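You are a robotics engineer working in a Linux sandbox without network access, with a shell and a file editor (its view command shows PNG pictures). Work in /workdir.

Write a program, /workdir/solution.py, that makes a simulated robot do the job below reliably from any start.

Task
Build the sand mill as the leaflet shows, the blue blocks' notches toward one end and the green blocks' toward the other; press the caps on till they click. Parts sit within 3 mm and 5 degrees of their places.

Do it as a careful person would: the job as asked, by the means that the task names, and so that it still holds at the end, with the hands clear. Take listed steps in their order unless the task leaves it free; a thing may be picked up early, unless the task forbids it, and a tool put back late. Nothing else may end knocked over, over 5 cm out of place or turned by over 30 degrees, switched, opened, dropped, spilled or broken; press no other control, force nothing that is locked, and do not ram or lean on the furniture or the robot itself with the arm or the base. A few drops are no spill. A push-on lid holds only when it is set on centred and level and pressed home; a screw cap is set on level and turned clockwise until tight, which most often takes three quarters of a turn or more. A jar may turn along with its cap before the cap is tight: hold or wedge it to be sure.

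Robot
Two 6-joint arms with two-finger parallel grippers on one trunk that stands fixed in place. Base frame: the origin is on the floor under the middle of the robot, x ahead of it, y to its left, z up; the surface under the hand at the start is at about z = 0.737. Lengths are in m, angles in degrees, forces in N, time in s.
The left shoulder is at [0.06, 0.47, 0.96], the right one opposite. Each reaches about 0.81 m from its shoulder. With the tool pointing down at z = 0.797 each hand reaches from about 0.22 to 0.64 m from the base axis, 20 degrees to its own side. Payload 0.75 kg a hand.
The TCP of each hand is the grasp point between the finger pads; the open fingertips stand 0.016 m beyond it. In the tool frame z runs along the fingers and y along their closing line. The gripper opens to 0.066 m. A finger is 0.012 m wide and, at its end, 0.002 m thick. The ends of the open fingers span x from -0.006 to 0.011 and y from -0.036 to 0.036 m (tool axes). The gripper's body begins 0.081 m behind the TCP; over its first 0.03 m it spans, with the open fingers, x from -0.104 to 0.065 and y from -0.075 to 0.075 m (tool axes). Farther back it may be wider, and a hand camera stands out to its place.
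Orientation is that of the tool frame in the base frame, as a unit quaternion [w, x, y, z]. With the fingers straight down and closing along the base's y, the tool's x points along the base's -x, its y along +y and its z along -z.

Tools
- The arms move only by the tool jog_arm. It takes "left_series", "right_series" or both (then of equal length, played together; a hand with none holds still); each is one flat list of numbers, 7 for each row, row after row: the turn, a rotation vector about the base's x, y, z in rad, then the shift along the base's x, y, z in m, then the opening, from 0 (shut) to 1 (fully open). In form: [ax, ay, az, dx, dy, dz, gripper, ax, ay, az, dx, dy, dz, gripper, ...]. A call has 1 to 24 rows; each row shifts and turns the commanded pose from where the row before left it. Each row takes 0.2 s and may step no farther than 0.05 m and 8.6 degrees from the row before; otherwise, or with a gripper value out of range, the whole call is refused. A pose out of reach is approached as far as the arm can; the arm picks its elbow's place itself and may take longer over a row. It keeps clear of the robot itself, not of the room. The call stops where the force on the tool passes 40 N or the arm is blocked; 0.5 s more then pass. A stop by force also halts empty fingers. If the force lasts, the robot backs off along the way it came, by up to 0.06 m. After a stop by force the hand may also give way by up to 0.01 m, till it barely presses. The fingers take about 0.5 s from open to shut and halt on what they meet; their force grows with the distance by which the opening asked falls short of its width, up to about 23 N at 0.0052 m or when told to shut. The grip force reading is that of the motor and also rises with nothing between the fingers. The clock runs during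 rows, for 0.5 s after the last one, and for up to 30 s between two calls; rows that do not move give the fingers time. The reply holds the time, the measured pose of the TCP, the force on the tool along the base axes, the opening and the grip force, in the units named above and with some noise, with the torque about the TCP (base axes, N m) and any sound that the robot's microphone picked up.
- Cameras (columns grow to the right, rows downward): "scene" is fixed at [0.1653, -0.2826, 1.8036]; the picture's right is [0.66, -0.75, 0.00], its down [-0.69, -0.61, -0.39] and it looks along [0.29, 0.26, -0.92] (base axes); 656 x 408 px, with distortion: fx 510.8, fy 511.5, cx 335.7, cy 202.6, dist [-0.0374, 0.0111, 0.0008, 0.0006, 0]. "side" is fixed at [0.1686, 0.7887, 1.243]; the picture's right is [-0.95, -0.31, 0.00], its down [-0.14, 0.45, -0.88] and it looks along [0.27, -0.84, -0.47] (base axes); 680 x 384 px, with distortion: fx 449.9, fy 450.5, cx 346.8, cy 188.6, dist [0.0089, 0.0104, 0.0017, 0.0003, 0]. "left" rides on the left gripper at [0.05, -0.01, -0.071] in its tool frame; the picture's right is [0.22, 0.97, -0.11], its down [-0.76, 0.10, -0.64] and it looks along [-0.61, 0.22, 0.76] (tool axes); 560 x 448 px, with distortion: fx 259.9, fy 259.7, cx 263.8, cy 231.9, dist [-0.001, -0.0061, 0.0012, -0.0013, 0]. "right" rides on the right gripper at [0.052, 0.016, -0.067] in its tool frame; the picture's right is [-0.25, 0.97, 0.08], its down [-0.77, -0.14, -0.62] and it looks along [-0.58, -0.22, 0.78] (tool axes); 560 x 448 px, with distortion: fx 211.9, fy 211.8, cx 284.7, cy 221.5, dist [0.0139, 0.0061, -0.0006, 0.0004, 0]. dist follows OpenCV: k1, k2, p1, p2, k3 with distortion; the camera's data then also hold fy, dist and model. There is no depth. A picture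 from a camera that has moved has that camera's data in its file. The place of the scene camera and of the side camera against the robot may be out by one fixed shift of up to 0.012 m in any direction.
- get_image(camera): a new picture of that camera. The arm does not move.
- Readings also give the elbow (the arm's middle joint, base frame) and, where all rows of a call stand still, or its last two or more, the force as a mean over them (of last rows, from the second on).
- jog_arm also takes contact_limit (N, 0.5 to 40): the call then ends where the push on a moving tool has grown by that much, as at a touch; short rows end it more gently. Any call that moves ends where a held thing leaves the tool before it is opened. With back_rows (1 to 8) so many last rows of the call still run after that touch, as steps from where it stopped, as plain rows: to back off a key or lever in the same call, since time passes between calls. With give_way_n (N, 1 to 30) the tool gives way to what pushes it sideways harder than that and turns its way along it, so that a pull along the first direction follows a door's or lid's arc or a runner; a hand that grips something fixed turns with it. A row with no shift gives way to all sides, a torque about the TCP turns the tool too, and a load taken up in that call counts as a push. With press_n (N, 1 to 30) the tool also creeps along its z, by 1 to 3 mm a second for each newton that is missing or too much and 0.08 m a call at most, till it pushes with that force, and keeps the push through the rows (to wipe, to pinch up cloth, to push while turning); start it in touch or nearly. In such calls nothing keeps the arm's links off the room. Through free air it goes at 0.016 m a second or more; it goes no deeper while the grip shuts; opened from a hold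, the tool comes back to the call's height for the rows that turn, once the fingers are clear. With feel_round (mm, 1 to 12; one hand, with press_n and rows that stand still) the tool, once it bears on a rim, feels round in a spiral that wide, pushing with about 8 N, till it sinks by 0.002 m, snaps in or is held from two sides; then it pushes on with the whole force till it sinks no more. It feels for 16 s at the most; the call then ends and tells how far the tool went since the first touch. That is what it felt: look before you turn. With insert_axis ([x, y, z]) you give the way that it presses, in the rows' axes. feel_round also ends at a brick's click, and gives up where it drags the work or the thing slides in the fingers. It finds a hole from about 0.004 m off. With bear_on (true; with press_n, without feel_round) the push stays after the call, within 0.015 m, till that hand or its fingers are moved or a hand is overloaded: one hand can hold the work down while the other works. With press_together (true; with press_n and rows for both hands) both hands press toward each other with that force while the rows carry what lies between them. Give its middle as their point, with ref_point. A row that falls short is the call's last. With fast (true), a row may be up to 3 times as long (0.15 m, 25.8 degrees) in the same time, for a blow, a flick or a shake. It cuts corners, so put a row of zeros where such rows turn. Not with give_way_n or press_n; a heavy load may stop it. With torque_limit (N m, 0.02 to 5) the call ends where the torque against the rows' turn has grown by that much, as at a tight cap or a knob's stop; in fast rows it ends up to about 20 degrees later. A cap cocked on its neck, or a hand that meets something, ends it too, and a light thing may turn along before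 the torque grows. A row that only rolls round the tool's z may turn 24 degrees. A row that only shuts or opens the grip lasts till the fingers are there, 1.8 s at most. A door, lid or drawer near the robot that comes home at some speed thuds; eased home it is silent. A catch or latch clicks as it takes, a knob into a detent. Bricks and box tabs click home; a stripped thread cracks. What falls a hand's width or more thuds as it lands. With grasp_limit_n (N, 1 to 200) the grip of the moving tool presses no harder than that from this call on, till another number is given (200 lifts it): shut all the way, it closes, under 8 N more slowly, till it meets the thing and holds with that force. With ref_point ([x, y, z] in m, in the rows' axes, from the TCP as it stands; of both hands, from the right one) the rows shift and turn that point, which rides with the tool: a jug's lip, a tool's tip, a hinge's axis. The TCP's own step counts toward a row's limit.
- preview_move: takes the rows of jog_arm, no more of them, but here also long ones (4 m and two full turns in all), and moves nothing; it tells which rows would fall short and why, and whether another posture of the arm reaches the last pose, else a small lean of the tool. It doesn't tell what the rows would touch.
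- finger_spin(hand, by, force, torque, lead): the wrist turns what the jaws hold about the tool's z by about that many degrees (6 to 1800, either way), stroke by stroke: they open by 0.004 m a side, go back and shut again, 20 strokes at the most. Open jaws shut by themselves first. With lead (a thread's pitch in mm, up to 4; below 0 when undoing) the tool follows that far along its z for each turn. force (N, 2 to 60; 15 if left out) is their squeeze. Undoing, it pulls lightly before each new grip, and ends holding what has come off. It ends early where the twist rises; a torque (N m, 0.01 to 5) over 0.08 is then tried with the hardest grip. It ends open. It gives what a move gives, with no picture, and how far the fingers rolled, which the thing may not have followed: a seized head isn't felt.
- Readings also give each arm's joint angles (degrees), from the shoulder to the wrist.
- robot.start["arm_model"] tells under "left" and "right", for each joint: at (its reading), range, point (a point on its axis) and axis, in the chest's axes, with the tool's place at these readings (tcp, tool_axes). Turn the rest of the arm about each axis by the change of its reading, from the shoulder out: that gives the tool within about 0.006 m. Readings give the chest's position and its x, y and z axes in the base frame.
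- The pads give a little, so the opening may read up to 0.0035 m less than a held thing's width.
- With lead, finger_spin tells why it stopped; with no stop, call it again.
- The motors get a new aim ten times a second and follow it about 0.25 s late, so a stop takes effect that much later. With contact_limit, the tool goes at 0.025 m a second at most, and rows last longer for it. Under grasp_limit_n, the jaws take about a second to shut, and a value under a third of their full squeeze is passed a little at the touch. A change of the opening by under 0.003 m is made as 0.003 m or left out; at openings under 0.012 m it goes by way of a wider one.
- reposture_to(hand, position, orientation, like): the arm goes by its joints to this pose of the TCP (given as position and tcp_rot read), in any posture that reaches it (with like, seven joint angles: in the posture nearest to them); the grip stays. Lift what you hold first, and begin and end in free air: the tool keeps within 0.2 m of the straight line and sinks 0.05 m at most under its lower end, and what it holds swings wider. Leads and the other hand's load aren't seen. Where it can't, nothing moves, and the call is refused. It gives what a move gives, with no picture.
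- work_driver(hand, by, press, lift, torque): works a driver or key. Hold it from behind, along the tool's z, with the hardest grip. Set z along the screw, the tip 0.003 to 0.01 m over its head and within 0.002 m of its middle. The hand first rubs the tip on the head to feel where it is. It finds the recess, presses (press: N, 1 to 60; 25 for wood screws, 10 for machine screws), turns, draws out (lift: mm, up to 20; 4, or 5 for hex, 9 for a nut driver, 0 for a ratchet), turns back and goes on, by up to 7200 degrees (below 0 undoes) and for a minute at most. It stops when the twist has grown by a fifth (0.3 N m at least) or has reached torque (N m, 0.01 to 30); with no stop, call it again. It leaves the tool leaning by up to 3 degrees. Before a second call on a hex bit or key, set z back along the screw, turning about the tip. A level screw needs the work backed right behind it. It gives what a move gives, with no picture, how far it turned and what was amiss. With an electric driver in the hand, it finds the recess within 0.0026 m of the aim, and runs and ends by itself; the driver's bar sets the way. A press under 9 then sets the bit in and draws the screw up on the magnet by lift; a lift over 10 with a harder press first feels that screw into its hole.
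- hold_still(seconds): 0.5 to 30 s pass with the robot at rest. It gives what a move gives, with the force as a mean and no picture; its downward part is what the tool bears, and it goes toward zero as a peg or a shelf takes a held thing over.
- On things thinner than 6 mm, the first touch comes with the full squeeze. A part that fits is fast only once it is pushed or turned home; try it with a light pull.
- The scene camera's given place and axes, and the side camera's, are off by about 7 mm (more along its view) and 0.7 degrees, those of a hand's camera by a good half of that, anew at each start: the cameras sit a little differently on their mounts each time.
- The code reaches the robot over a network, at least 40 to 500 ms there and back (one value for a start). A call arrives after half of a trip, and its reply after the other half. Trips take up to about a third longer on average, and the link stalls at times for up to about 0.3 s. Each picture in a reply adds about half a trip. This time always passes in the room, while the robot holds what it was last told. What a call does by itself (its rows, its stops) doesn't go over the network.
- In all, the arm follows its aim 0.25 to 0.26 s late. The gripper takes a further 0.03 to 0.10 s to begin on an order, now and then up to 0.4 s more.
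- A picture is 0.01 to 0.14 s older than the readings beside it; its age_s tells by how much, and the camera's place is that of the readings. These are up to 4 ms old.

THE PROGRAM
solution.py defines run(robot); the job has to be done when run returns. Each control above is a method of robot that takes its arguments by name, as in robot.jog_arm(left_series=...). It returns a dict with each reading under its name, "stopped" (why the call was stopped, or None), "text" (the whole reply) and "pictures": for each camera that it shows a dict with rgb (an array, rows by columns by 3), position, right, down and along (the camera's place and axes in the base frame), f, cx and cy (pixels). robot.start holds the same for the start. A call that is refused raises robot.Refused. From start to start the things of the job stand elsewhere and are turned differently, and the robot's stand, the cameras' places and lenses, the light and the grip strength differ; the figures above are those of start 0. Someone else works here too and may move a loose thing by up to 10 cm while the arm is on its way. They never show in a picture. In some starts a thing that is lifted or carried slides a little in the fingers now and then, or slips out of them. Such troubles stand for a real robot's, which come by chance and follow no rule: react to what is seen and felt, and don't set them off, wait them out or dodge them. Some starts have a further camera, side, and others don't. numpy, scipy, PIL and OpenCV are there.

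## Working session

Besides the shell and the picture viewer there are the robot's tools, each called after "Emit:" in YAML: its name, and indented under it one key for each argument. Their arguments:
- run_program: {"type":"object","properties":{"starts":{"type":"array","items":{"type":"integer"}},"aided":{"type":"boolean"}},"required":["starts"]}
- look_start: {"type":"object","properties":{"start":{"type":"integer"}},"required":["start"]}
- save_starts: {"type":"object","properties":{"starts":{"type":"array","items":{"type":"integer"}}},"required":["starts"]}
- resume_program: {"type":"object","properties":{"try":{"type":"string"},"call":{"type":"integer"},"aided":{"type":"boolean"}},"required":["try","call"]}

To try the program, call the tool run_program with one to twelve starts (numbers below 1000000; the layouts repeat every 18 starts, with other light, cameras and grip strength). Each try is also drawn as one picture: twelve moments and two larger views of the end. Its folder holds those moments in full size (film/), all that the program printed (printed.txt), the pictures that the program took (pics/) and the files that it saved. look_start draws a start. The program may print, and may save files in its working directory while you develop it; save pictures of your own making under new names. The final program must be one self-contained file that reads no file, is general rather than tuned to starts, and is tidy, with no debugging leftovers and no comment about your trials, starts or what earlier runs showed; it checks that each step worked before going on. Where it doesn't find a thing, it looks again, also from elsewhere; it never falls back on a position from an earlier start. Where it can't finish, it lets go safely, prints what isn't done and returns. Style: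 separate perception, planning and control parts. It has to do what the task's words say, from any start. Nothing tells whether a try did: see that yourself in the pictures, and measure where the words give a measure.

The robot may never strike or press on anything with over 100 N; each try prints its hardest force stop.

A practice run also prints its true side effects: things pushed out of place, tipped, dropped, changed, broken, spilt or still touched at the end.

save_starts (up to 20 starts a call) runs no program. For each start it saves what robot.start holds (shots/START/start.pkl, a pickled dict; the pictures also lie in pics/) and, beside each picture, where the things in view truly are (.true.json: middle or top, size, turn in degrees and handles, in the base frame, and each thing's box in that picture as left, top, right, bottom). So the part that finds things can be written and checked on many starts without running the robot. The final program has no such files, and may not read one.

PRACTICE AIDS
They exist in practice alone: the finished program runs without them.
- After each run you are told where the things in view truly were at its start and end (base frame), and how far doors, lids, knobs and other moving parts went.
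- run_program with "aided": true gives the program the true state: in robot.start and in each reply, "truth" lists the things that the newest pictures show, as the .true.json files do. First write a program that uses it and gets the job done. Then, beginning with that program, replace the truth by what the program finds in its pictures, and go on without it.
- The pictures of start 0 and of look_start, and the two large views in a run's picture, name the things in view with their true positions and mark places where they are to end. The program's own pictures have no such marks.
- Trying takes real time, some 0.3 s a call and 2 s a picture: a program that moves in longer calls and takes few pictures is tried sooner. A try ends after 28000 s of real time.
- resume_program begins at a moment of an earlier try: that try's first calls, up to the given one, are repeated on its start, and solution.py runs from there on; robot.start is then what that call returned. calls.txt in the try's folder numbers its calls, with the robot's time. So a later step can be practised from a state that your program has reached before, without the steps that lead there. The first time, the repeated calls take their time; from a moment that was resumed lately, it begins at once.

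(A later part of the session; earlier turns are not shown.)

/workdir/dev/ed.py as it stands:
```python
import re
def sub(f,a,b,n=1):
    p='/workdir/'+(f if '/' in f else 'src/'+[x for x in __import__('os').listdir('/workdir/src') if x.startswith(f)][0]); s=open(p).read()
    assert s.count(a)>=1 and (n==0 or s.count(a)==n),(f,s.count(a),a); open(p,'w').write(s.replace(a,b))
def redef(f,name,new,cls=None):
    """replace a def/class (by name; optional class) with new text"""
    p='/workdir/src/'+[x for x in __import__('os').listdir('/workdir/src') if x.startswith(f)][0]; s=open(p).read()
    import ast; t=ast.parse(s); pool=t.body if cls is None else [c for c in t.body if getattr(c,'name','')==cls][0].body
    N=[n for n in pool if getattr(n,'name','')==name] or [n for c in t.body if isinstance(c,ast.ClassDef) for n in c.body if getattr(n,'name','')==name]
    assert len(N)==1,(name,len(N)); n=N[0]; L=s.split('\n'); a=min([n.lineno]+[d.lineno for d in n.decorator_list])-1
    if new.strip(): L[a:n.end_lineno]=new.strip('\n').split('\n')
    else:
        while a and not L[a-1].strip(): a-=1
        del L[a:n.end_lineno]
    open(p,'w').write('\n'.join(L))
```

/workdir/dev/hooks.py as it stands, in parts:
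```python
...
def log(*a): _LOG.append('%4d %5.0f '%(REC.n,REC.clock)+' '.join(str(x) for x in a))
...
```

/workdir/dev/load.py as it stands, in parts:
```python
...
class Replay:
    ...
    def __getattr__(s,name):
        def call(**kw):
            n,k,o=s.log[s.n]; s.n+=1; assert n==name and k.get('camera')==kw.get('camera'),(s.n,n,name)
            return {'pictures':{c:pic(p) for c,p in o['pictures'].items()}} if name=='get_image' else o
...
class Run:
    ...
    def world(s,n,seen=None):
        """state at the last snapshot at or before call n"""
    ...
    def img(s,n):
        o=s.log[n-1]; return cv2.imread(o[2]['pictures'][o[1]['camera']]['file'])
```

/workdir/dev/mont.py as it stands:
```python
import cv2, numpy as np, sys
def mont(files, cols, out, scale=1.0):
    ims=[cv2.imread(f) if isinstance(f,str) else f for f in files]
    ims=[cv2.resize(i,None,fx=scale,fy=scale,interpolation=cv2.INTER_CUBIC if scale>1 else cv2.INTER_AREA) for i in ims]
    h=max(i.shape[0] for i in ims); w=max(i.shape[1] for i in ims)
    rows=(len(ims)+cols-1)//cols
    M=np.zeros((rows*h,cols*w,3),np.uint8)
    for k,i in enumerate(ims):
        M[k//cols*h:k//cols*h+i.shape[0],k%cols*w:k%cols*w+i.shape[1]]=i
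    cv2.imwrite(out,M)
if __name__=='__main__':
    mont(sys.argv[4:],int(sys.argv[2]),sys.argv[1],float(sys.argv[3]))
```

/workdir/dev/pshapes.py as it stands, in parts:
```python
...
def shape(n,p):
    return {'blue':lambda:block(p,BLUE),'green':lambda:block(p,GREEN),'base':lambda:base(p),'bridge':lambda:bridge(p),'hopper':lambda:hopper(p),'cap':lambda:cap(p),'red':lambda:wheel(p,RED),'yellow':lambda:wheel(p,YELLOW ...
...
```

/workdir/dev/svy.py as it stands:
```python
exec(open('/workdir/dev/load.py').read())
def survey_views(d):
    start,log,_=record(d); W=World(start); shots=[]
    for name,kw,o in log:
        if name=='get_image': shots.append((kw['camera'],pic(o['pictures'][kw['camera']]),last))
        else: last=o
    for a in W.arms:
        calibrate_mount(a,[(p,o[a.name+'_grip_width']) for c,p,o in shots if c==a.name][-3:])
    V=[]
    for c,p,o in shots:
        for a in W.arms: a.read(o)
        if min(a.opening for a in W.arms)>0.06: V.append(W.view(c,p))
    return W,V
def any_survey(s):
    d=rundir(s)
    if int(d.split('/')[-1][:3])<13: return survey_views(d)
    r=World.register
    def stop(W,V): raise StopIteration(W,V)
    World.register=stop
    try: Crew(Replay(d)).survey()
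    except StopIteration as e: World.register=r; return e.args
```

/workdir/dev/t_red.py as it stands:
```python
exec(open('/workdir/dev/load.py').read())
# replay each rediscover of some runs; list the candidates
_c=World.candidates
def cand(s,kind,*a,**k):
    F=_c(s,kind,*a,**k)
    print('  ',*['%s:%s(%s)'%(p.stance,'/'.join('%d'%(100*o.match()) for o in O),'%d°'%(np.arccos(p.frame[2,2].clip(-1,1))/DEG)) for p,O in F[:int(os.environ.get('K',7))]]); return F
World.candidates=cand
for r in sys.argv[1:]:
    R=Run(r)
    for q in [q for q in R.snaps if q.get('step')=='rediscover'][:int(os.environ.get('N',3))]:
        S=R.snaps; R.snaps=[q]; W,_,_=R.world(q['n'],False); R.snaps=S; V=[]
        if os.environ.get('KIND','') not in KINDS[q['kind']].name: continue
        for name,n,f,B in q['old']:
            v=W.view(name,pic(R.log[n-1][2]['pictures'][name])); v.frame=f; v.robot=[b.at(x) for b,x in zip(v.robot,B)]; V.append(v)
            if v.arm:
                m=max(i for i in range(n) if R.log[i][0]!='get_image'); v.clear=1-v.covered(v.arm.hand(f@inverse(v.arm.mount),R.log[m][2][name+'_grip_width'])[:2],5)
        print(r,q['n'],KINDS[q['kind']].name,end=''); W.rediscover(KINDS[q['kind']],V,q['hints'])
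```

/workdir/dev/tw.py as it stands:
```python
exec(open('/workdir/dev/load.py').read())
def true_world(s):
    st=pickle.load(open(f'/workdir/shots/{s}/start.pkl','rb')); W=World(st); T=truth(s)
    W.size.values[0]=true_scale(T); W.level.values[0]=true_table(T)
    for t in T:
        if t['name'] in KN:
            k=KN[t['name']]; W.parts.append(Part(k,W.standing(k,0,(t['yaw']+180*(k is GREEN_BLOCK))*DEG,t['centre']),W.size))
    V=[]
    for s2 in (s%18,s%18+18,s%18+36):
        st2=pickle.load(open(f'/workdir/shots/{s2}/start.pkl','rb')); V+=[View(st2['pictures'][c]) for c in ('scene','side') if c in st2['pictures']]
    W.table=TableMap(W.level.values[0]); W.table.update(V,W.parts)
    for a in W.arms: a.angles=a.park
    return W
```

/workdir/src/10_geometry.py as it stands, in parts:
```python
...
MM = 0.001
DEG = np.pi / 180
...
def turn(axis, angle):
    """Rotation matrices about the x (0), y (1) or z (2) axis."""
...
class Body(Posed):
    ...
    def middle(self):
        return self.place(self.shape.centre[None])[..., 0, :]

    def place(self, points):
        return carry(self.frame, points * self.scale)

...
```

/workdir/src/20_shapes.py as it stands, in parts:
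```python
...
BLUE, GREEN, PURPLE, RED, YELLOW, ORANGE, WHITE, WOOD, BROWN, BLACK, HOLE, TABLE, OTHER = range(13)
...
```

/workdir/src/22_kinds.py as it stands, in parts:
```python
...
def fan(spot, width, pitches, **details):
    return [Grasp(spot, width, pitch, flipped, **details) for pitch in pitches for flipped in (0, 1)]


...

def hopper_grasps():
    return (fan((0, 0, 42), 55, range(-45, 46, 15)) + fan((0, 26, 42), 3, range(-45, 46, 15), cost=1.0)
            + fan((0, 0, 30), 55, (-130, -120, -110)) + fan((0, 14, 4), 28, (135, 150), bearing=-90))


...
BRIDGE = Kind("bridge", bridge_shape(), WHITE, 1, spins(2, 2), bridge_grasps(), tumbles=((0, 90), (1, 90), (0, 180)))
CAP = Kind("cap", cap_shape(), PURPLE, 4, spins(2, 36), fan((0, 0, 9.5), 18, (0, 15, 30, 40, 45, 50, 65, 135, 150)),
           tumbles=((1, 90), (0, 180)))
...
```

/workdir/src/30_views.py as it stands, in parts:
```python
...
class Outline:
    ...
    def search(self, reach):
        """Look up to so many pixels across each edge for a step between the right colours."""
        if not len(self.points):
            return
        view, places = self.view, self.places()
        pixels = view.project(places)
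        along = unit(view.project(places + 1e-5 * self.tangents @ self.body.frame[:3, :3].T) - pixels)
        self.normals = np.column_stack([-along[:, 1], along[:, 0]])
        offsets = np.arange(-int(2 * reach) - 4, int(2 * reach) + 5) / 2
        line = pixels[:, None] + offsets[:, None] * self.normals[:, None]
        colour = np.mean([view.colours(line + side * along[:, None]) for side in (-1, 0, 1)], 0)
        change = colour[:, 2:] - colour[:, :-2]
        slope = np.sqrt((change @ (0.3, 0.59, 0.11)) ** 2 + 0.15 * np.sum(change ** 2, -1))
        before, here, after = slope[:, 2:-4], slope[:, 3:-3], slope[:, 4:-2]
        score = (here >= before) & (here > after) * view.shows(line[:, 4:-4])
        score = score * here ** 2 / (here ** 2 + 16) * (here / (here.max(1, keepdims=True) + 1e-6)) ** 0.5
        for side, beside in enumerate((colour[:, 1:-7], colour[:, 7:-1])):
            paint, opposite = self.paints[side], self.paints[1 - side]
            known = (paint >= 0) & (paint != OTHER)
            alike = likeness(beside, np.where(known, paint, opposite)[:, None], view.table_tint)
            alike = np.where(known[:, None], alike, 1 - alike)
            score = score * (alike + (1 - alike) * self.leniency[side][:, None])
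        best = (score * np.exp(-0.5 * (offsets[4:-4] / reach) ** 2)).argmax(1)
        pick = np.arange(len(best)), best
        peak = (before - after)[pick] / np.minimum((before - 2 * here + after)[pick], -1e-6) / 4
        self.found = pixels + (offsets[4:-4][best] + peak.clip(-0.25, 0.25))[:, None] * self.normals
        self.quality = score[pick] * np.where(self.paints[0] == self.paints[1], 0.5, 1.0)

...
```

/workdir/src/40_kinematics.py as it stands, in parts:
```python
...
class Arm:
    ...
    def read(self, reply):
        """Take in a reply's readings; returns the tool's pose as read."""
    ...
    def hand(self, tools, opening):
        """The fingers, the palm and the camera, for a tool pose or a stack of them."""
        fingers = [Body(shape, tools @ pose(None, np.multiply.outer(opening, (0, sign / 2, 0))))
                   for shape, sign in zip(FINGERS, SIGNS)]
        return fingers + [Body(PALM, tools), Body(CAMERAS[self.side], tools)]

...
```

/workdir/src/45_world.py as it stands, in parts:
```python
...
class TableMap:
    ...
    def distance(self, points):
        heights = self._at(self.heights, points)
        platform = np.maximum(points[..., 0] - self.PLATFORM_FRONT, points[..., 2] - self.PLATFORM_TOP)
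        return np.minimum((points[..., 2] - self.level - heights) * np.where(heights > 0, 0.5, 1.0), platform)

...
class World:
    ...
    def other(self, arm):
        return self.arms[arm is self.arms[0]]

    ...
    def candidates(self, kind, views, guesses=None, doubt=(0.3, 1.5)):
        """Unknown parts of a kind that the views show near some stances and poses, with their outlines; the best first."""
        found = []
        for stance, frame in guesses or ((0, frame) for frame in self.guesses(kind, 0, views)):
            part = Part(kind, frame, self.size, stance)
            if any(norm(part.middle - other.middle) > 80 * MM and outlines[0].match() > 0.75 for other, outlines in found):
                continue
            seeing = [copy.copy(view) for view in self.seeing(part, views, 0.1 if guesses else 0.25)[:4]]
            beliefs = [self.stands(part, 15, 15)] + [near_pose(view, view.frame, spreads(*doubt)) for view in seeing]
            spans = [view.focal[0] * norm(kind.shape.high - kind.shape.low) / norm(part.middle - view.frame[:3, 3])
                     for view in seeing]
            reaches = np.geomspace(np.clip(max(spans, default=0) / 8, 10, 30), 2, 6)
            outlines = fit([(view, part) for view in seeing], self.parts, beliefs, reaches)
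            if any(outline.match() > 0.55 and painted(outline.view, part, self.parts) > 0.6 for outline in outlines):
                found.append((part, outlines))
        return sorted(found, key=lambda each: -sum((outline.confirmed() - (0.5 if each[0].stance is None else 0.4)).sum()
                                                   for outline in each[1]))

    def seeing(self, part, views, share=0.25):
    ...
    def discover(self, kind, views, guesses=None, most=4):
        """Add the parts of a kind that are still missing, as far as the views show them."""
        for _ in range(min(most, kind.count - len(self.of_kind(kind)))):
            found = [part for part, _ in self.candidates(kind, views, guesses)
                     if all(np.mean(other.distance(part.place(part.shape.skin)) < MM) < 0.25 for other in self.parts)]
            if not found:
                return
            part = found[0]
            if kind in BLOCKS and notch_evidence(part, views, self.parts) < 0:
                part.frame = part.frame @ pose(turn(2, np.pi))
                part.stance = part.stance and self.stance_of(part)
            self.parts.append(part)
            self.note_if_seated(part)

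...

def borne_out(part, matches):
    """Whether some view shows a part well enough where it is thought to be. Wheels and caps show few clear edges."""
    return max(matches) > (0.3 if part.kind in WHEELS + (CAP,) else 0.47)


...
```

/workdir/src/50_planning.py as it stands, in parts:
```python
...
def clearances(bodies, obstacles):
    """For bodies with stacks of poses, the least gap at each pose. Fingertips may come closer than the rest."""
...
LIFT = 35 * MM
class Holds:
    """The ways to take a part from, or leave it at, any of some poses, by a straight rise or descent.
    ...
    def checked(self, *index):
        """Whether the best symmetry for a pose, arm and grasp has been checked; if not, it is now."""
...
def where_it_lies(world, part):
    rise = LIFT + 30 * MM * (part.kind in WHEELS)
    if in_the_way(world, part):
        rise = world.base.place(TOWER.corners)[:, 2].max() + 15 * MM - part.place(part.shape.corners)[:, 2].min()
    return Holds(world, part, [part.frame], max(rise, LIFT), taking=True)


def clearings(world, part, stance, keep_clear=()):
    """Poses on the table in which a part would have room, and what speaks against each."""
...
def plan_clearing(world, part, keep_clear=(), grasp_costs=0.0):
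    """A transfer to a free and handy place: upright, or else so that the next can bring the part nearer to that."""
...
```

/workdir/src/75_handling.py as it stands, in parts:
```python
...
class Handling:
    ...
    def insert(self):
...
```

View /workdir/out/a.png

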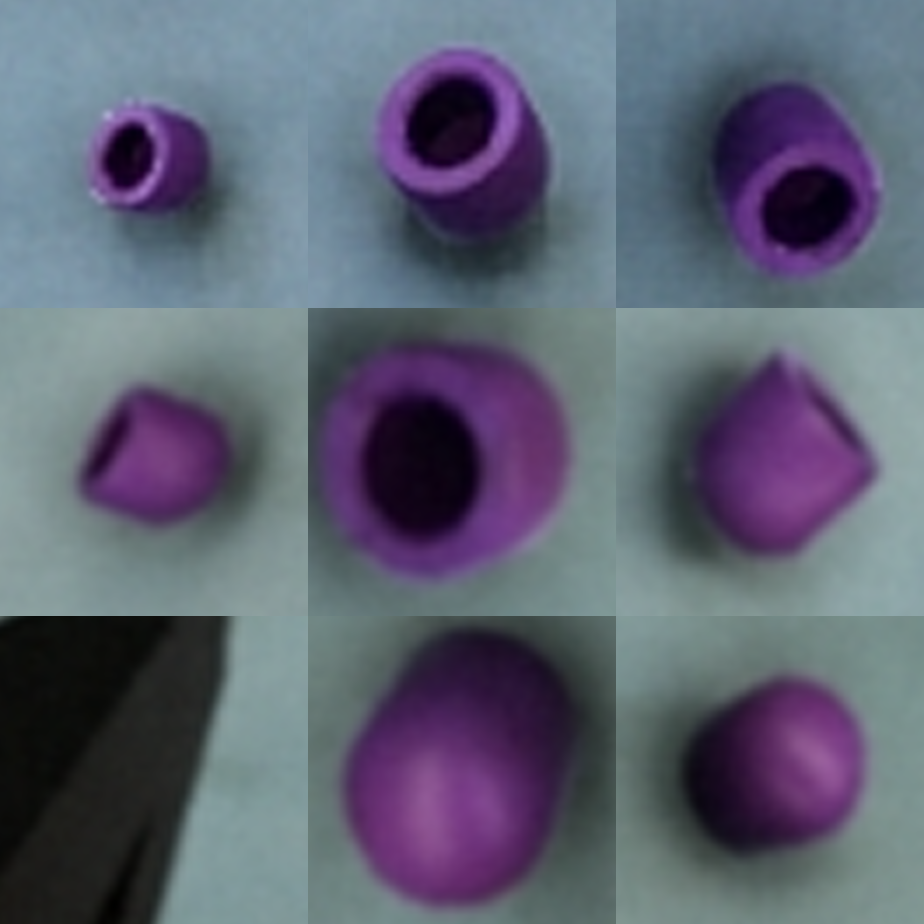

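```bash
cd /workdir && export OMP_NUM_THREADS=1 OPENBLAS_NUM_THREADS=1; cat src/25*; for d in runs/01[0-9]*; do [ -f $d/log.txt ] && awk -v d=$d '/TRANSFER/{k=$4} /slipped out|slid too/{printf "%s:%s:%s ",substr(d,6),$1,k}' $d/log.txt; done; echo; KIND=hop N=9 python3 dev/t_red.py 20_110; python3 - <<'E'
exec(open('/workdir/dev/load.py').read())
R=Run('20_110'); q=[q for q in R.snaps if q.get('step')=='rediscover' and q['n']<=185][-1]
mont([cv2.resize(R.img(m),(560,400)) for _,m,_,_ in q['old']],3,'/workdir/out/a.png')
E
```

```text
# =====================================================================================
# Perception: colours, told relative to the table top so that a camera's cast drops out
# =====================================================================================

TABLE_TINT = np.array([-0.19, -0.05, 4.94], np.float32)
PAINTS = np.array([
    # hue, its half range, least saturation, the same in glare, most saturation, least and most brightness
    (144, 26, 0.31, 0.19, 9.00, -3.0, 1.0),    # blue
    (226, 20, 0.36, 0.28, 9.00, -3.0, 1.0),    # green
    (62, 32, 0.26, 0.26, 9.00, -3.0, 1.0),     # purple
    (-10, 38, 0.58, 0.58, 9.00, -3.0, 1.0),    # red
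    (-78, 17, 0.42, 0.42, 9.00, -3.0, 1.0),    # yellow
    (-35, 35, 0.48, 0.48, 9.00, -3.0, 1.0),    # orange
    (-20, 100, -1.0, -1.0, 0.23, -0.7, 2.0),   # white
    (-60, 26, 0.17, 0.17, 0.75, -1.2, 1.0),    # wood
    (-47, 24, 0.30, 0.30, 1.05, -2.2, 0.3),    # brown
    (0, 360, -1.0, -1.0, 0.30, -9.0, -0.55),   # black
    (0, 360, -1.0, -1.0, 9.00, -9.0, -0.2),    # hole
    (195, 26, 0.10, 0.10, 0.30, -1.0, 0.5),    # table
    (0, 360, -1.0, -1.0, 9.00, -9.0, 9.0),     # other
], np.float32)


def tint(colours):
    """Log red / green, log blue / green and log brightness."""
    logs = np.log(colours + np.float32(10))
    return np.stack([logs[..., 0] - logs[..., 1], logs[..., 2] - logs[..., 1], logs.mean(-1)], -1)


def table_tint(colours, earlier):
    """The commonest tint among colours that may be the table's. A camera's earlier findings narrow the search."""
    usual = np.median(earlier, 0) if len(earlier) > 2 else TABLE_TINT
    tints = tint(colours)
    tints = tints[(norm((tints - usual)[:, :2]) < (0.07 if len(earlier) > 2 else 0.23)) & (tints[:, 2] > 4.1)
                  & (tints[:, 0] + tints[:, 1] < -0.02)]
    if len(tints) < 30:
        return usual
    alike = norm(tints[::5, None, :2] - tints[:, :2]) < 0.04
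    return np.median(tints[alike[alike.sum(1).argmax()]], 0)


def likeness(colours, paint, table):
    """From 0 to 1, how much the colours look like the paint."""
    red, blue, light = np.moveaxis(tint(colours) - np.append(0.85 * (table - TABLE_TINT)[:2], table[2]), -1, 0)
    hue, spread, palest, glaring, deepest, darkest, lightest = np.moveaxis(PAINTS[paint], -1, 0)
    palest = palest + (glaring - palest) * np.clip((light + 0.4) / 0.4, 0, 1)
    depth = np.hypot(red, blue)
    margin = np.minimum.reduce([
        np.maximum((spread - abs(wrap(np.degrees(np.arctan2(blue, red)) - hue, 360))) / 12, (0.09 - depth) / 0.05),
        (depth - palest) / 0.1, (deepest - depth) / 0.1, (light - darkest) / 0.3, (lightest - light) / 0.3])
    return np.clip(margin + 0.5, 0, 1)


def look_alike(paint, other):
    return paint == other or {paint, other} in ({RED, ORANGE}, {WOOD, BROWN}, {WOOD, YELLOW})
017_start4:198:blue 018_start109:861:blue 018_start109:1007:blue 018_start109:1087:blue 018_start110:76:blue 018_start110:574:bridge 018_start110:1217:bridge 018_start110:1342:bridge 018_start117:603:bridge 019_start117:663:hopper 019_start117:692:hopper 019_start117:722:hopper 
20_110 185 hopper   3:63/45/70/80(90°) 0:69/27/40/75(0°) 2:68/51/57/21(179°) None:72/59/50/57(165°) 0:66/37/33/72(0°) 0:59/37/50/64(0°) 0:54/42/57/42(0°)
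```

View /workdir/out/a.png

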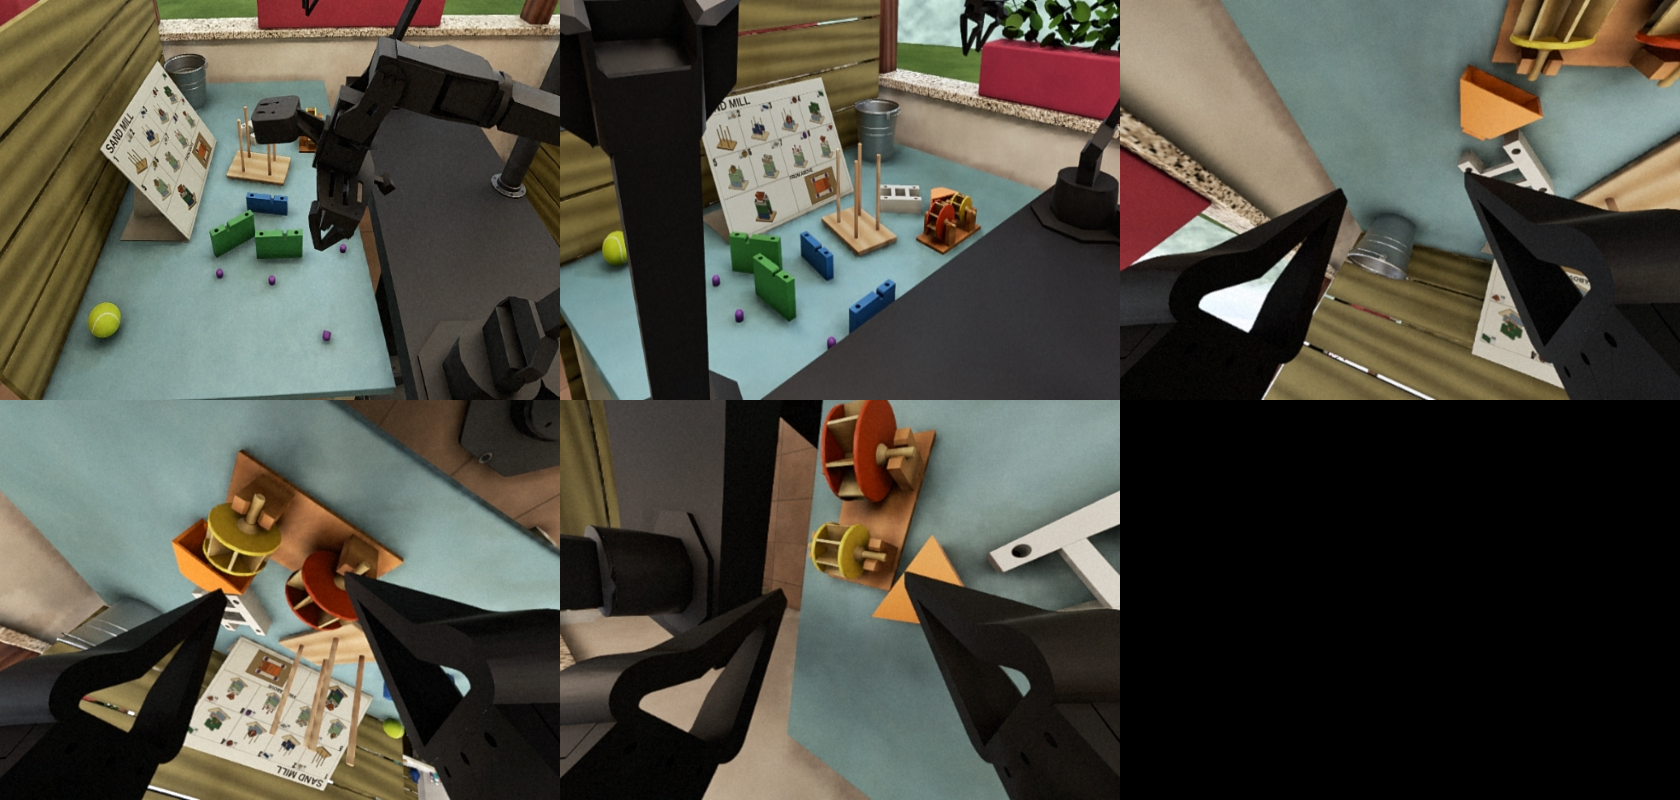

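```bash
cd /workdir && export OMP_NUM_THREADS=1 OPENBLAS_NUM_THREADS=1; cat > /tmp/e.py <<'E'
import sys; sys.path.insert(0,'dev')
from ed import *
sub('25','''({RED, ORANGE}, {WOOD, BROWN}, {WOOD, YELLOW})''','''({ORANGE, RED}, {ORANGE, BROWN}, {ORANGE, WOOD}, {WOOD, BROWN}, {WOOD, YELLOW})''')
sub('30','''        for side, beside in enumerate((colour[:, 1:-7], colour[:, 7:-1])):
''','''        sides = colour[:, 1:-7], colour[:, 7:-1]
        for side, beside in enumerate(sides):
''')
sub('30','''            alike = np.where(known[:, None], alike, 1 - alike)
''','''            alike = np.where(known[:, None], alike, 1 - alike)
            alike *= (paint != HOLE)[:, None] | (beside.sum(-1) < 0.75 * sides[1 - side].sum(-1))
''')
sub('45','''        return sorted(found, key=lambda each: -sum((outline.confirmed() - (0.5 if each[0].stance is None else 0.4)).sum()
                                                   for outline in each[1]))
''','''        return sorted(found, key=lambda each: 0.04 * (each[0].stance is None) - support(each[1]))
''')
sub('45','''def borne_out(''','''def support(outlines):
    """The share of some outlines' borders that the pictures bear out; low also if there are few."""
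    confirmed = np.concatenate([outline.confirmed() for outline in outlines])
    return confirmed.sum() / (len(confirmed) + 80)


def borne_out(''')
sub('45','''                     if all(np.mean(other.distance(part.place(part.shape.skin)) < MM) < 0.25 for other in self.parts)]''',
'''                     if sum(np.mean(other.distance(part.place(kind.coat)) < 0) for other in self.parts) < 0.15]''')
sub('22','''(0, 15, 30, 40, 45, 50, 65, 135, 150)''','''(0, 15, 30, 40, 45, 50, 65, 85, 110, 135)''')
sub('dev/t_red.py',"""'%d°'%(np.arccos(p.frame[2,2].clip(-1,1))/DEG))""","""'%d° s%d o%d'%(np.arccos(p.frame[2,2].clip(-1,1))/DEG,100*support(O),100*sum(np.mean(x.distance(p.place(kind.coat))<0) for x in s.parts)))""")
E
python3 /tmp/e.py; K=5 N=12 dev/par.sh dev/t_red.py 20_110 20_109 19_110 19_117; cat dev/t_reg.py; cat dev/par.sh
```

```text
20_110 107 cap   None:86/90/89/89(116° s68 o0) None:93/75/72/88(57° s57 o0) None:92/72/70/88(58° s55 o0) 1:71/53/75/86(90° s48 o0) 1:46/50/91/88(90° s45 o0)
20_110 146 cap   0:92/89/0/86(0° s54 o0) None:89/86/0/86(2° s52 o0) 2:56/53/0/62(179° s41 o0) 1:52/74/0/77(89° s40 o0) 1:46/77/0/75(90° s40 o0)
20_110 185 hopper   3:86/80/87/73(90° s67 o0) 3:87/77/85/73(90° s67 o0) None:89/77/88/73(90° s68 o0) None:89/77/91/66(90° s68 o0) 3:54/57/36/72(89° s44 o0)
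20_110 224 bridge   0:88/79/91/67(0° s77 o0) None:89/79/87/70(0° s76 o0) 3:84/74/76/67(179° s70 o0) None:84/73/75/65(179° s70 o0)
20_110 262 yellow wheel   2:63/74/63/73(41° s53 o0) None:64/71/59/78(41° s52 o0) None:58/71/57/71(41° s50 o0)
20_110 319 red wheel   1:81/74/65(0° s58 o0) None:80/78/71(2° s60 o0) None:84/77/63(1° s59 o0) None:79/73/70(4° s59 o0) None:76/83/58(1° s57 o0)
20_110 360 blue block   0:97/97/96/95(0° s83 o0) None:97/97/96/95(0° s84 o0) 5:90/90/93/92(179° s79 o0) 5:89/90/92/90(179° s78 o0) 5:90/89/91/90(179° s78 o0)
20_110 397 green block   2:81/87/94/87(89° s73 o0) 2:80/84/94/87(89° s72 o0) 1:78/78/93/90(89° s70 o0) 1:78/77/93/90(89° s69 o0) 2:73/82/91/89(89° s69 o0)
20_109 106 cap   None:95/95/86/74(156° s68 o0) None:91/92/75/88(22° s57 o0) 2:71/74/60/68(179° s52 o0) None:92/89/64/88(22° s55 o0) 2:71/71/60/57(179° s51 o0)
19_110 512 cap   0:94/93/91/25(0° s61 o0) 0:94/93/91/25(0° s61 o0) None:94/93/91/40(2° s61 o0) None:93/93/90/40(2° s58 o0) None:90/91/90/40(1° s58 o0)
19_110 691 cap   0:90/94/90/70(0° s61 o0) 0:94/89/91/57(0° s60 o0) None:88/93/90/62(0° s59 o0) None:91/86/91/62(1° s59 o0) 2:56/51/56/57(179° s42 o0)
19_110 710 cap   0:94/93/91/57(0° s61 o0) 0:93/93/90/57(0° s60 o0) None:93/91/89/66(1° s59 o0) None:93/91/89/66(1° s59 o0) 2:54/53/57/57(179° s42 o0)
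19_117 685 hopper   0:89/88/81/89(0° s77 o0) 0:88/88/79/89(0° s76 o0) 0:89/87/79/89(0° s76 o0) None:90/85/82/88(0° s77 o0) None:85/90/82/88(0° s77 o0)
19_117 714 hopper   0:86/91/78/94(0° s76 o0) 0:86/90/78/94(0° s76 o0) None:84/90/79/94(0° s76 o0) None:84/90/78/94(0° s76 o0) None:83/90/79/92(0° s75 o0)
exec(open('/workdir/dev/svy.py').read())
d=rundir(sys.argv[1]); s=int(d.split('start')[-1]); reg0=World.register
def rest(W,V):
    t0=time.time(); c0=W.candidates; M=[]
    def c(*a,**k): r=c0(*a,**k); M.append('%2d'%(r[0][1][0].match()*100) if r else '--'); return r
    W.candidates=c; ok=reg0(W,V); del W.candidates; print(s,*M,ok,end=' ')
    if not ok: print(); sys.exit()
    W.calibrate(V)
    for k in KINDS: W.discover(k,V)
    W.calibrate(V); T=truth(s); E=[]
    for t in T:
        if t['name'] in KN:
            P=W.of_kind(KN[t['name']]); p=min(P,key=lambda p:norm(p.middle-t['centre'])) if P else None
            if p is None or norm(p.middle-t['centre'])>0.03: print('MISSING',t['name'],t['centre']); continue
            E.append(np.r_[t['centre'][:2],(p.middle-t['centre'])[:2]*1000,0 if p.kind is CAP else wrap(heading(p.frame)/DEG-t['yaw'],180)])
            if p.kind in BLOCKS: print('%s%.1f'%('' if abs(wrap(heading(p.frame)/DEG-t['yaw']-180*(p.kind is GREEN_BLOCK),360))<90 else 'FLIP',notch_evidence(p,V,W.parts)),end=' ')
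    E=np.array(E); A=np.vstack([np.c_[np.ones(len(E)),0*E[:,0],-E[:,1],E[:,0]],np.c_[0*E[:,0],np.ones(len(E)),E[:,0],E[:,1]]]); b=np.r_[E[:,2],E[:,3]]; x=np.linalg.lstsq(A,b,rcond=None)[0]
    print('scale %.3f res %.1f yaw %.1f t%d'%(W.scale/true_scale(T),abs(A@x-b).max(),np.ptp(E[E[:,4]!=0,4]),time.time()-t0)); sys.exit()
if int(d.split('/')[-1][:3])<13: rest(*survey_views(d))
World.register=rest
Crew(Replay(d)).survey()
#!/bin/bash
# par.sh script args... : runs script on each arg, two at a time
export OMP_NUM_THREADS=1 OPENBLAS_NUM_THREADS=1; S=$1; shift; rm -f /tmp/par_*; i=100
for a in "$@"; do i=$((i+1)); echo "python3 $S $a > /tmp/par_$i 2>&1"; done | xargs -P 2 -I{} bash -c "{}"; cat /tmp/par_*
```

```bash
cd /workdir && export OMP_NUM_THREADS=1 OPENBLAS_NUM_THREADS=1; cat > /tmp/e.py <<'E'
import sys; sys.path.insert(0,'dev')
from ed import *
sub('dev/load.py','''            n,k,o=s.log[s.n]; s.n+=1;''','''            if name=='reposture_to' and s.log[s.n][0]!=name: return next((l[2] for l in s.log[:s.n][::-1] if l[0]!='get_image'),s.start)
            n,k,o=s.log[s.n]; s.n+=1;''')
E
python3 /tmp/e.py; ls runs | tr '\n' ' '; sed -n '/^def truth/,/^def /p' dev/common.py; cat > /tmp/v.py <<'E'
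exec(open('/workdir/dev/load.py').read())
for r,n in (('20_110',397),('20_110',109),('20_109',108)):
    R=Run(r); W,_,_=R.world(n); p=W.parts[-1]; print(p.kind.name,p.stance,p.middle); t0=time.time()
    s=where_it_lies(W,p); print('finite',[(h,g,round(float(s.least[0,h,g]),1)) for h,g in zip(*np.nonzero(np.isfinite(s.least[0])))][:12], 'reach',np.isfinite(s.reach[0].min(-1)).sum())
    t=plan_clearing(W,p); print(t and (t.cost,t.choice,t.place[2,2]),time.time()-t0)
E
python3 /tmp/v.py
```

```text
002_start0 004_start0 005_start2 006_start16 008_start0 008_start18 009_start0 011_start1 011_start10 011_start13 011_start14 011_start5 011_start9 012_start20 012_start21 012_start22 012_start24 012_start27 012_start29 012_start32 012_start35 013_start15 013_start16 013_start3 013_start8 014_start15 014_start3 014_start8 015_start0 015_start15 015_start3 016_start15 016_start3 017_start15 017_start3 017_start4 017_start8 018_start108 018_start109 018_start110 018_start113 018_start114 018_start115 018_start117 018_start4 019_start109 019_start110 019_start117 019_start4 020_start109 020_start110 def truth(s):
    th={}
    for f in glob.glob(f'/workdir/shots/{s%18}/pics/000_*.true.json')+glob.glob(f'/workdir/shots/{s%18+18}/pics/000_*.true.json'):
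        for t in json.load(open(f))['things']:
            if not any(k[0]==t['name'] and np.linalg.norm(np.array(k[1])-t['centre'])<0.005 for k in th): th[(t['name'],tuple(t['centre']))]=t
    return [th[k] for k in sorted(th)]
def true_scale(T):
green block 2 [0.38 0.17 0.76]
finite [] reach 17
None 3.763497829437256
cap None [0.32 0.35 0.76]
finite [(np.int64(0), np.int64(15), 10.5), (np.int64(0), np.int64(16), 4.5), (np.int64(0), np.int64(17), 4.5), (np.int64(0), np.int64(18), 7.5), (np.int64(0), np.int64(19), 7.7)] reach 6
None 5.269899606704712
cap None [0.33 0.37 0.75]
finite [] reach 3
None 2.7464935779571533
```

```bash
cd /workdir && export OMP_NUM_THREADS=1 OPENBLAS_NUM_THREADS=1; cat > /tmp/e.py <<'E'
import sys; sys.path.insert(0,'dev')
from ed import *
sub('22','''fan((0, 0, 9.5), 18, (0, 15, 30, 40, 45, 50, 65, 85, 110, 135)),
           tumbles=''','''cap_grasps(), tumbles=''')
sub('22','''def hopper_grasps():''','''def cap_grasps():
    """A cap that has fallen over is taken less deep, to spare the table."""
    grasps = fan((0, 0, 9.5), 18, (0, 15, 30, 40, 45, 50))
    for pitch in (35, 45, 55, 70, 90, 110, 125, 140):
        grasps += fan((0, 0, 9.5) + 3 * turn(1, -pitch * DEG)[:, 2], 18, (pitch,), cost=2.0)
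    return grasps


def hopper_grasps():''')
E
python3 /tmp/e.py; python3 /tmp/v.py | cut -c1-100; cat dev/t_fall.py dev/sim.py
```

```text
green block 2 [0.38 0.17 0.76]
finite [] reach 17
None 3.631265640258789
cap None [0.32 0.35 0.76]
finite [(np.int64(0), np.int64(20), 3.6), (np.int64(0), np.int64(21), 3.3), (np.int64(0), np.int64(2
None 8.753012895584106
cap None [0.33 0.37 0.75]
finite [] reach 5
None 4.3975183963775635
exec(open('/workdir/dev/sim.py').read())
# SEATS=0,1 STANCES=1,2 N=4 t_fall.py layout
s=int(sys.argv[1]); W,S=stages(s)
def drop(k,seed):
    rng=np.random.default_rng([s,k,seed]); restore(W,S[k][0]); p=W.parts[S[k][1]]; a,b=p.frame[:3,3],W.base.frame[:3,3]
    sts=[int(x) for x in os.environ['STANCES'].split(',')] if os.environ.get('STANCES') else list(table_stances(p.kind)); p.stance=int(rng.choice(sts))
    while True:
        p.frame=W.standing(p.kind,p.stance,rng.uniform(0,6.283),a+(b-a)*rng.choice([0,rng.uniform()])+rng.normal(0,0.025,3))
        sk=p.place(p.shape.skin)
        if all(o.distance(sk).min()>0 and p.distance(o.place(o.shape.skin)).min()>0 for o in W.parts if o is not p) and W.table.from_edge(p.middle[None])[0]>0.01: return p
if __name__=='__main__':
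  for k in map(int,os.environ['SEATS'].split(',')):
    for seed in range(int(os.environ.get('N',2))):
        p=drop(k,seed); P=Planner(W); P.siting_steps=0; t0=time.time()
        d='%d/%d/%d %s st%d %s gap%d:'%(s,k,seed,p.kind.name[:3],p.stance,(p.middle[:2]*1000).round(),1000*min(o.distance(p.place(p.shape.skin)).min() for o in W.parts if o is not p))
        print(d,*fill(W,P,LEAFLET[k]),*(fill(W,P,LEAFLET[k+1]) if k in(0,3) and not p.seat and W.seated(LEAFLET[k]) else []),'t%d'%(time.time()-t0),flush=True)
exec(open('/workdir/dev/tw.py').read())
def desc(W,t):
    a=np.arccos(-(t.part.frame@t.symmetry@t.grasp.tool(W.scale))[2,2])/DEG; b=np.arccos(-(t.goal@t.grasp.tool(W.scale))[2,2])/DEG
    return '%s%s%s(%.0f %d>%d%s)'%('' if t.seat else '*',t.part.kind.name[:3],t.arm.name[0].upper(),t.cost,a,b,'s'*t.grasp.snug+'l'*bool(t.grasp.lean))
def do(W,t):
    a=t.arm; o=t.grasp.opening(W.scale); a.opening=o; G=t.grasp.tool(W.scale); f=desc(W,t)
    if plan_path(W,a,t.way_in[0]) is None: f+='!in'
    if t.part.kind is not BASE:
        t.part.frame=t.part.frame@t.symmetry; a.angles=a.solve(shifted(t.part.frame@t.grasp.tool(W.scale,True),t.lift*UP)); a.load=t.part; a.hold=inverse(G); a.opening=t.grasp.width
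        if plan_path(W,a,a.solve(shifted(t.goal@G,t.rise*UP))) is None: f+='!carry'
    a.load=None; goal=t.goal; t.part.frame=goal if t.seat else t.place; t.part.seat=t.seat; t.part.fast|=bool(t.seat); t.part.stance=W.stance_of(t.part); W.carry_loads()
    way,_=way_out(a,goal@G,o,surroundings(W,t.grasp.snug and t.part)); a.angles=way[-1]; a.opening=o
    if plan_path(W,a,a.park) is None: f+='!out'
    a.angles=a.park; return f+('' if t.seat else 's%d'%t.part.stance)
def fill(W,P,seat,most=14):
    out=[]
    for k in range(most):
        t=P.next_transfer(seat)
        if t is None: return out+['!FAIL']
        out.append(do(W,t))
        if t.seat: return out
    return out+['!LOOP']
def save(W): return [(p.frame,p.seat,p.fast,p.stance) for p in W.parts]
def restore(W,S):
    for p,x in zip(W.parts,S): p.frame,p.seat,p.fast,p.stance=x
def stages(s):
    """cached states before each seat is filled"""
    W=true_world(s); f='/workdir/out/stages%d.pkl'%s
    if not os.path.exists(f) or os.environ.get('FRESH'):
        P=Planner(W); S=[]; out=[]; t0=time.time()
        for seat in LEAFLET:
            while True:
                st=[(a,None if b is None else LEAFLET.index(b),c,d) for a,b,c,d in save(W)]
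                t=P.next_transfer(seat); out.append(do(W,t))
                if t.seat: S.append((st,W.parts.index(t.part))); break
        print(s,*out,'t%d'%(time.time()-t0)); pickle.dump(S,open(f,'wb'))
    return W,[([(a,None if b is None else LEAFLET[b],c,d) for a,b,c,d in st],i) for st,i in pickle.load(open(f,'rb'))]
```

```bash
cd /workdir && timeout 570 dev/par.sh dev/t_reg.py 11_1 11_10 11_13 11_14 11_5 11_9 12_20 12_21 12_22 12_24 12_27 12_29 12_32 12_35 13_16 17_15 17_3 17_4 17_8 15_0 | cut -c1-200
```

```text
1 61 64 70 65 77 84 -- 74 76 73 79 76 -- 74 True 1.4 3.2 3.9 1.8 scale 0.997 res 0.8 yaw 0.9 t33
10 73 76 85 75 85 88 59 84 85 78 84 71 -- 70 True 1.7 3.6 4.1 5.5 scale 0.995 res 0.7 yaw 1.1 t32
13 85 77 81 75 81 59 60 73 80 84 90 71 -- 71 True 3.5 2.5 7.1 2.7 scale 0.989 res 0.6 yaw 1.0 t32
14 97 75 85 81 76 85 -- 81 94 92 89 -- -- 76 True 2.1 4.6 6.6 4.1 scale 0.992 res 1.3 yaw 1.3 t32
5 74 90 77 71 79 -- -- 81 96 79 88 92 -- 75 True 6.0 4.8 4.1 2.6 scale 0.992 res 0.6 yaw 1.0 t31
9 86 74 -- 55 91 -- -- -- -- -- 89 -- -- 91 True 6.9 5.0 1.3 5.3 scale 0.990 res 1.8 yaw 6.2 t34
20 -- 80 69 84 87 87 79 -- 78 76 77 80 87 62 -- 67 True 3.2 3.9 5.1 2.5 scale 0.995 res 0.6 yaw 1.1 t31
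21 96 77 87 80 86 78 83 60 59 96 91 91 85 81 64 60 True 3.5 5.2 4.0 3.9 scale 0.994 res 0.7 yaw 1.1 t32
22 57 71 82 81 76 73 70 -- 76 79 74 79 66 75 -- True 6.3 2.5 4.6 2.8 scale 0.993 res 0.6 yaw 1.1 t33
24 97 72 82 86 86 60 78 68 61 88 90 -- 78 71 -- 78 True 5.4 5.0 7.2 4.2 scale 0.996 res 0.6 yaw 0.6 t34
27 73 74 -- -- 92 74 86 74 -- -- -- 89 67 90 86 -- True 6.5 4.6 3.4 7.5 scale 0.992 res 1.0 yaw 2.3 t37
29 71 79 91 86 83 64 84 64 -- 93 60 94 84 80 81 -- True 5.1 2.6 2.9 5.3 scale 0.993 res 0.8 yaw 1.0 t38
32 87 76 79 73 73 75 73 75 62 83 83 83 66 73 -- 67 True 1.0 2.3 6.3 3.1 scale 0.992 res 0.7 yaw 0.9 t41
35 66 69 77 79 78 78 81 -- -- 83 89 -- 72 83 -- 75 True 5.9 4.0 5.2 6.4 scale 0.995 res 1.0 yaw 1.2 t40
16 66 76 88 79 85 80 81 84 80 93 93 86 83 81 80 79 True 6.0 4.8 4.8 3.1 scale 0.998 res 0.6 yaw 1.0 t35
15 -- 78 88 84 81 88 85 83 72 92 95 82 79 89 73 79 True 6.3 2.9 6.5 5.3 scale 0.995 res 0.6 yaw 0.9 t35
3 68 80 85 76 82 79 80 81 82 82 84 87 78 68 58 -- True 3.7 6.7 6.0 6.1 scale 0.995 res 0.6 yaw 1.1 t37
4 57 72 94 87 80 75 79 77 84 77 75 86 70 72 -- -- True 6.3 2.3 5.0 2.9 scale 0.994 res 0.6 yaw 1.0 t38
8 -- 78 91 88 89 77 86 76 83 76 73 78 71 73 69 71 True 6.7 2.7 3.5 2.7 scale 0.995 res 0.5 yaw 0.9 t37
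0 80 84 93 84 73 76 74 74 81 88 85 86 77 72 77 76 True 4.8 4.9 4.0 3.9 scale 0.993 res 0.5 yaw 1.2 t37
```

```bash
cd /workdir && export OMP_NUM_THREADS=1 OPENBLAS_NUM_THREADS=1; sed -n '/^def finger/,$p' src/20_shapes.py; sed -n '/^class Shape/,/^class Numbers/p' src/10_geometry.py; cat > /tmp/v.py <<'E'
exec(open('/workdir/dev/load.py').read())
for r,n in (('20_110',109),('20_109',108)):
    R=Run(r); W,_,_=R.world(n); p=W.parts[-1]; print(p.kind.name,p.stance,(p.middle[2]-W.table.level)*1000,W.scale); t0=time.time()
    s=where_it_lies(W,p); a=W.arms[0]
    for g in range(len(s.grasps)):
        ok=np.isfinite(s.reach[0,0,g])
        if ok.any():
            T=s.tools[0,g][ok]; gp=clearances(a.hand(T,np.full(len(T),s.openings[g])),[W.table]); i=gp.argmax()
            while np.isfinite(s.least[0,0,g]) and not s.checked(0,0,g): pass
            print(g,round(np.arccos(-s.grasps[g].rotation[2,2])/DEG),ok.sum(),'gap %.1f'%(gp[i]*1000),'tilt %d'%(np.arccos(-T[i,2,2])/DEG),s.least[0,0,g])
    F,c=clearings(W,p,1); L=Holds(W,p,F,LIFT,False); print(len(F),np.isfinite(L.least[:,0]).sum(0))
E
python3 /tmp/v.py
```

```text
def finger_shape(sign):
    """In the tool's frame, when shut."""
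    def piece(outline, outer, paint):
        return Solid([(x, sign * y, z) for x, z in outline for y in (0.1 * (15 - z), outer(z))], paint)

    return Shape([
        piece([(7.8, 16.05), (-1.9, 16.05), (18.3, -36), (-20.8, -36)], lambda z: 2.47 + 0.433 * (15 - z), BLACK),
        piece([(18, -36), (26, -46), (26, -54), (17, -81), (-22, -81), (-28, -52), (-21, -36)],
              lambda z: 24.6 if z > -40 else 28, OTHER)], 5 * MM)


def camera_shape(side):
    """A hand's camera on its stalk, in the tool's frame."""
    ball = 8.5 * unit(np.array([corner for corner in itertools.product((-1, 0, 1), repeat=3) if any(corner)]))
    return Shape([Solid(np.vstack([ball + (53.5, -16 * side, -76), ball + (22, -3 * side, -98)]), OTHER)], 5 * MM)


WORK_SPACE = Shape([box((-135, 135), (-80, 80), (0, 20), OTHER)])
TOWER = Shape([box((-62.5, 62.5), (-48, 48), (0, POST_TOP), OTHER)])
ROOM = Shape([lathe([(50, -35), (50, 35)], OTHER)])
FINGERS = [finger_shape(sign) for sign in SIGNS]
PALM = Shape([
    Solid([(a * x, b * y, z) for x, y, z in ((19, 75, -81), (22, 75, -103), (24, 25, -81), (31, 25, -103))
           for a in SIGNS for b in SIGNS], OTHER),
    prism([(-93, -96), (-105, -116), (-66, -138), (-54, -116)], (-23, 23), OTHER),
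    box((-66, -20), (-16, 16), (-132, -113), OTHER),
    box((-32, 32), (-32, 32), (-220, -103), OTHER)], 9 * MM)
CAMERAS = {side: camera_shape(side) for side in SIGNS}
FOREARM = Shape([box((-28, 28), (-34, 34), (-30, 320), OTHER)], 25 * MM)
UPPER_ARM = Shape([prism([(-30, 0), (30, 0), (-30, 320), (80, 320)], (-36, 36), OTHER)], 40 * MM)
FULL_OPENING = 66 * MM
FINGERTIP = np.array([(7.8, 0, 16), (-1.9, 0, 16)]) * MM
PINCH = np.array([3, 0, 10]) * MM
class Shape:
    """Solids that make up one rigid thing."""

    CELL = 2 * MM
    RANGE = 50 * MM

    def __init__(self, solids, spacing=7 * MM):
        self.solids, self.spacing = solids, spacing
        self.corners = np.vstack([solid.corners for solid in solids])
        self.low, self.high = self.corners.min(0), self.corners.max(0)
        self.centre = (self.low + self.high) / 2
        self.outline = np.array(list(itertools.product(*zip(self.low, self.high))))

    def field(self):
        """A grid of the distances to the surface, negative inside, good up to RANGE."""
        ticks = [np.arange(low - self.RANGE, high + self.RANGE + self.CELL, self.CELL, dtype=np.float32)
                 for low, high in zip(self.low, self.high)]
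        x, y, z = axes = np.meshgrid(*ticks, indexing="ij", sparse=True)
        field = np.full([len(tick) for tick in ticks], self.RANGE, np.float32)
        for solid in self.solids:
            beyond = np.sqrt(sum(np.maximum(np.maximum(low - axis, axis - high), 0) ** 2
                                 for axis, low, high in zip(axes, solid.low.tolist(), solid.high.tolist())))
            faces = functools.reduce(np.maximum, (a * x + b * y + (c * z + d) for a, b, c, d in solid.planes.tolist()))
            field = np.minimum(field, np.where(faces > 0, np.maximum(faces, beyond), faces))
        return field

    def distance(self, points):
        cells = np.moveaxis((points - (self.low - self.RANGE)) / self.CELL, -1, 0)
        result = self.field.take(np.ravel_multi_index((cells + 0.5).astype(int), self.field.shape, mode="clip"))
        close = abs(result) < 6 * self.CELL
        result[close] = ndimage.map_coordinates(self.field, cells[:, close], order=1)
        return result

    def skin(self):
        """Points spread over the surface, corners and edges first."""
        edges = np.vstack([solid.edges for solid in self.solids])
        faces = np.argwhere(abs(self.field) <= self.CELL / 2) * self.CELL + self.low - self.RANGE
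        points = np.vstack([self.corners, np.linspace(edges[:, 0], edges[:, 1], 30).reshape(-1, 3), faces])
        points = points[self.distance(points) > -self.CELL]
        return points[np.unique(np.floor(points / self.spacing), axis=0, return_index=True)[1]]


class Numbers:
cap None 10.321434635717331 0.9340614185341835
19 70 4 gap 2.3 tilt 48 inf
20 90 6 gap 11.3 tilt 26 3.219819549241816
21 90 7 gap 12.9 tilt 26 2.8179936675214354
22 110 7 gap 14.1 tilt 7 3.259828468073194
23 110 7 gap 14.1 tilt 7 3.269942132570502
24 125 9 gap 14.0 tilt 9 3.5702344497804894
25 125 10 gap 14.0 tilt 9 3.5701127079918855
26 140 8 gap 13.1 tilt 23 4.0203119892717165
27 140 10 gap 13.0 tilt 23 4.02047310974249
1633 [   0    0    0  192    0  614    0  852  645  916  785  963    0  745  680  920  869 1027 1146 1144 1219 1223 1178 1172 1059  877  854    0]
cap None 6.629847600177929 0.9210103423726292
23 110 3 gap -11.4 tilt 51 inf
24 125 1 gap -2.8 tilt 32 inf
25 125 19 gap 1.6 tilt 31 inf
26 140 13 gap 0.0 tilt 17 inf
27 140 29 gap 0.1 tilt 17 inf
2119 [   0    0    0  202    0  648    0  856  730  932  861  990    0  742  751  937  927 1071 1244 1257 1304 1301 1277 1261 1136  967  897    0]
```

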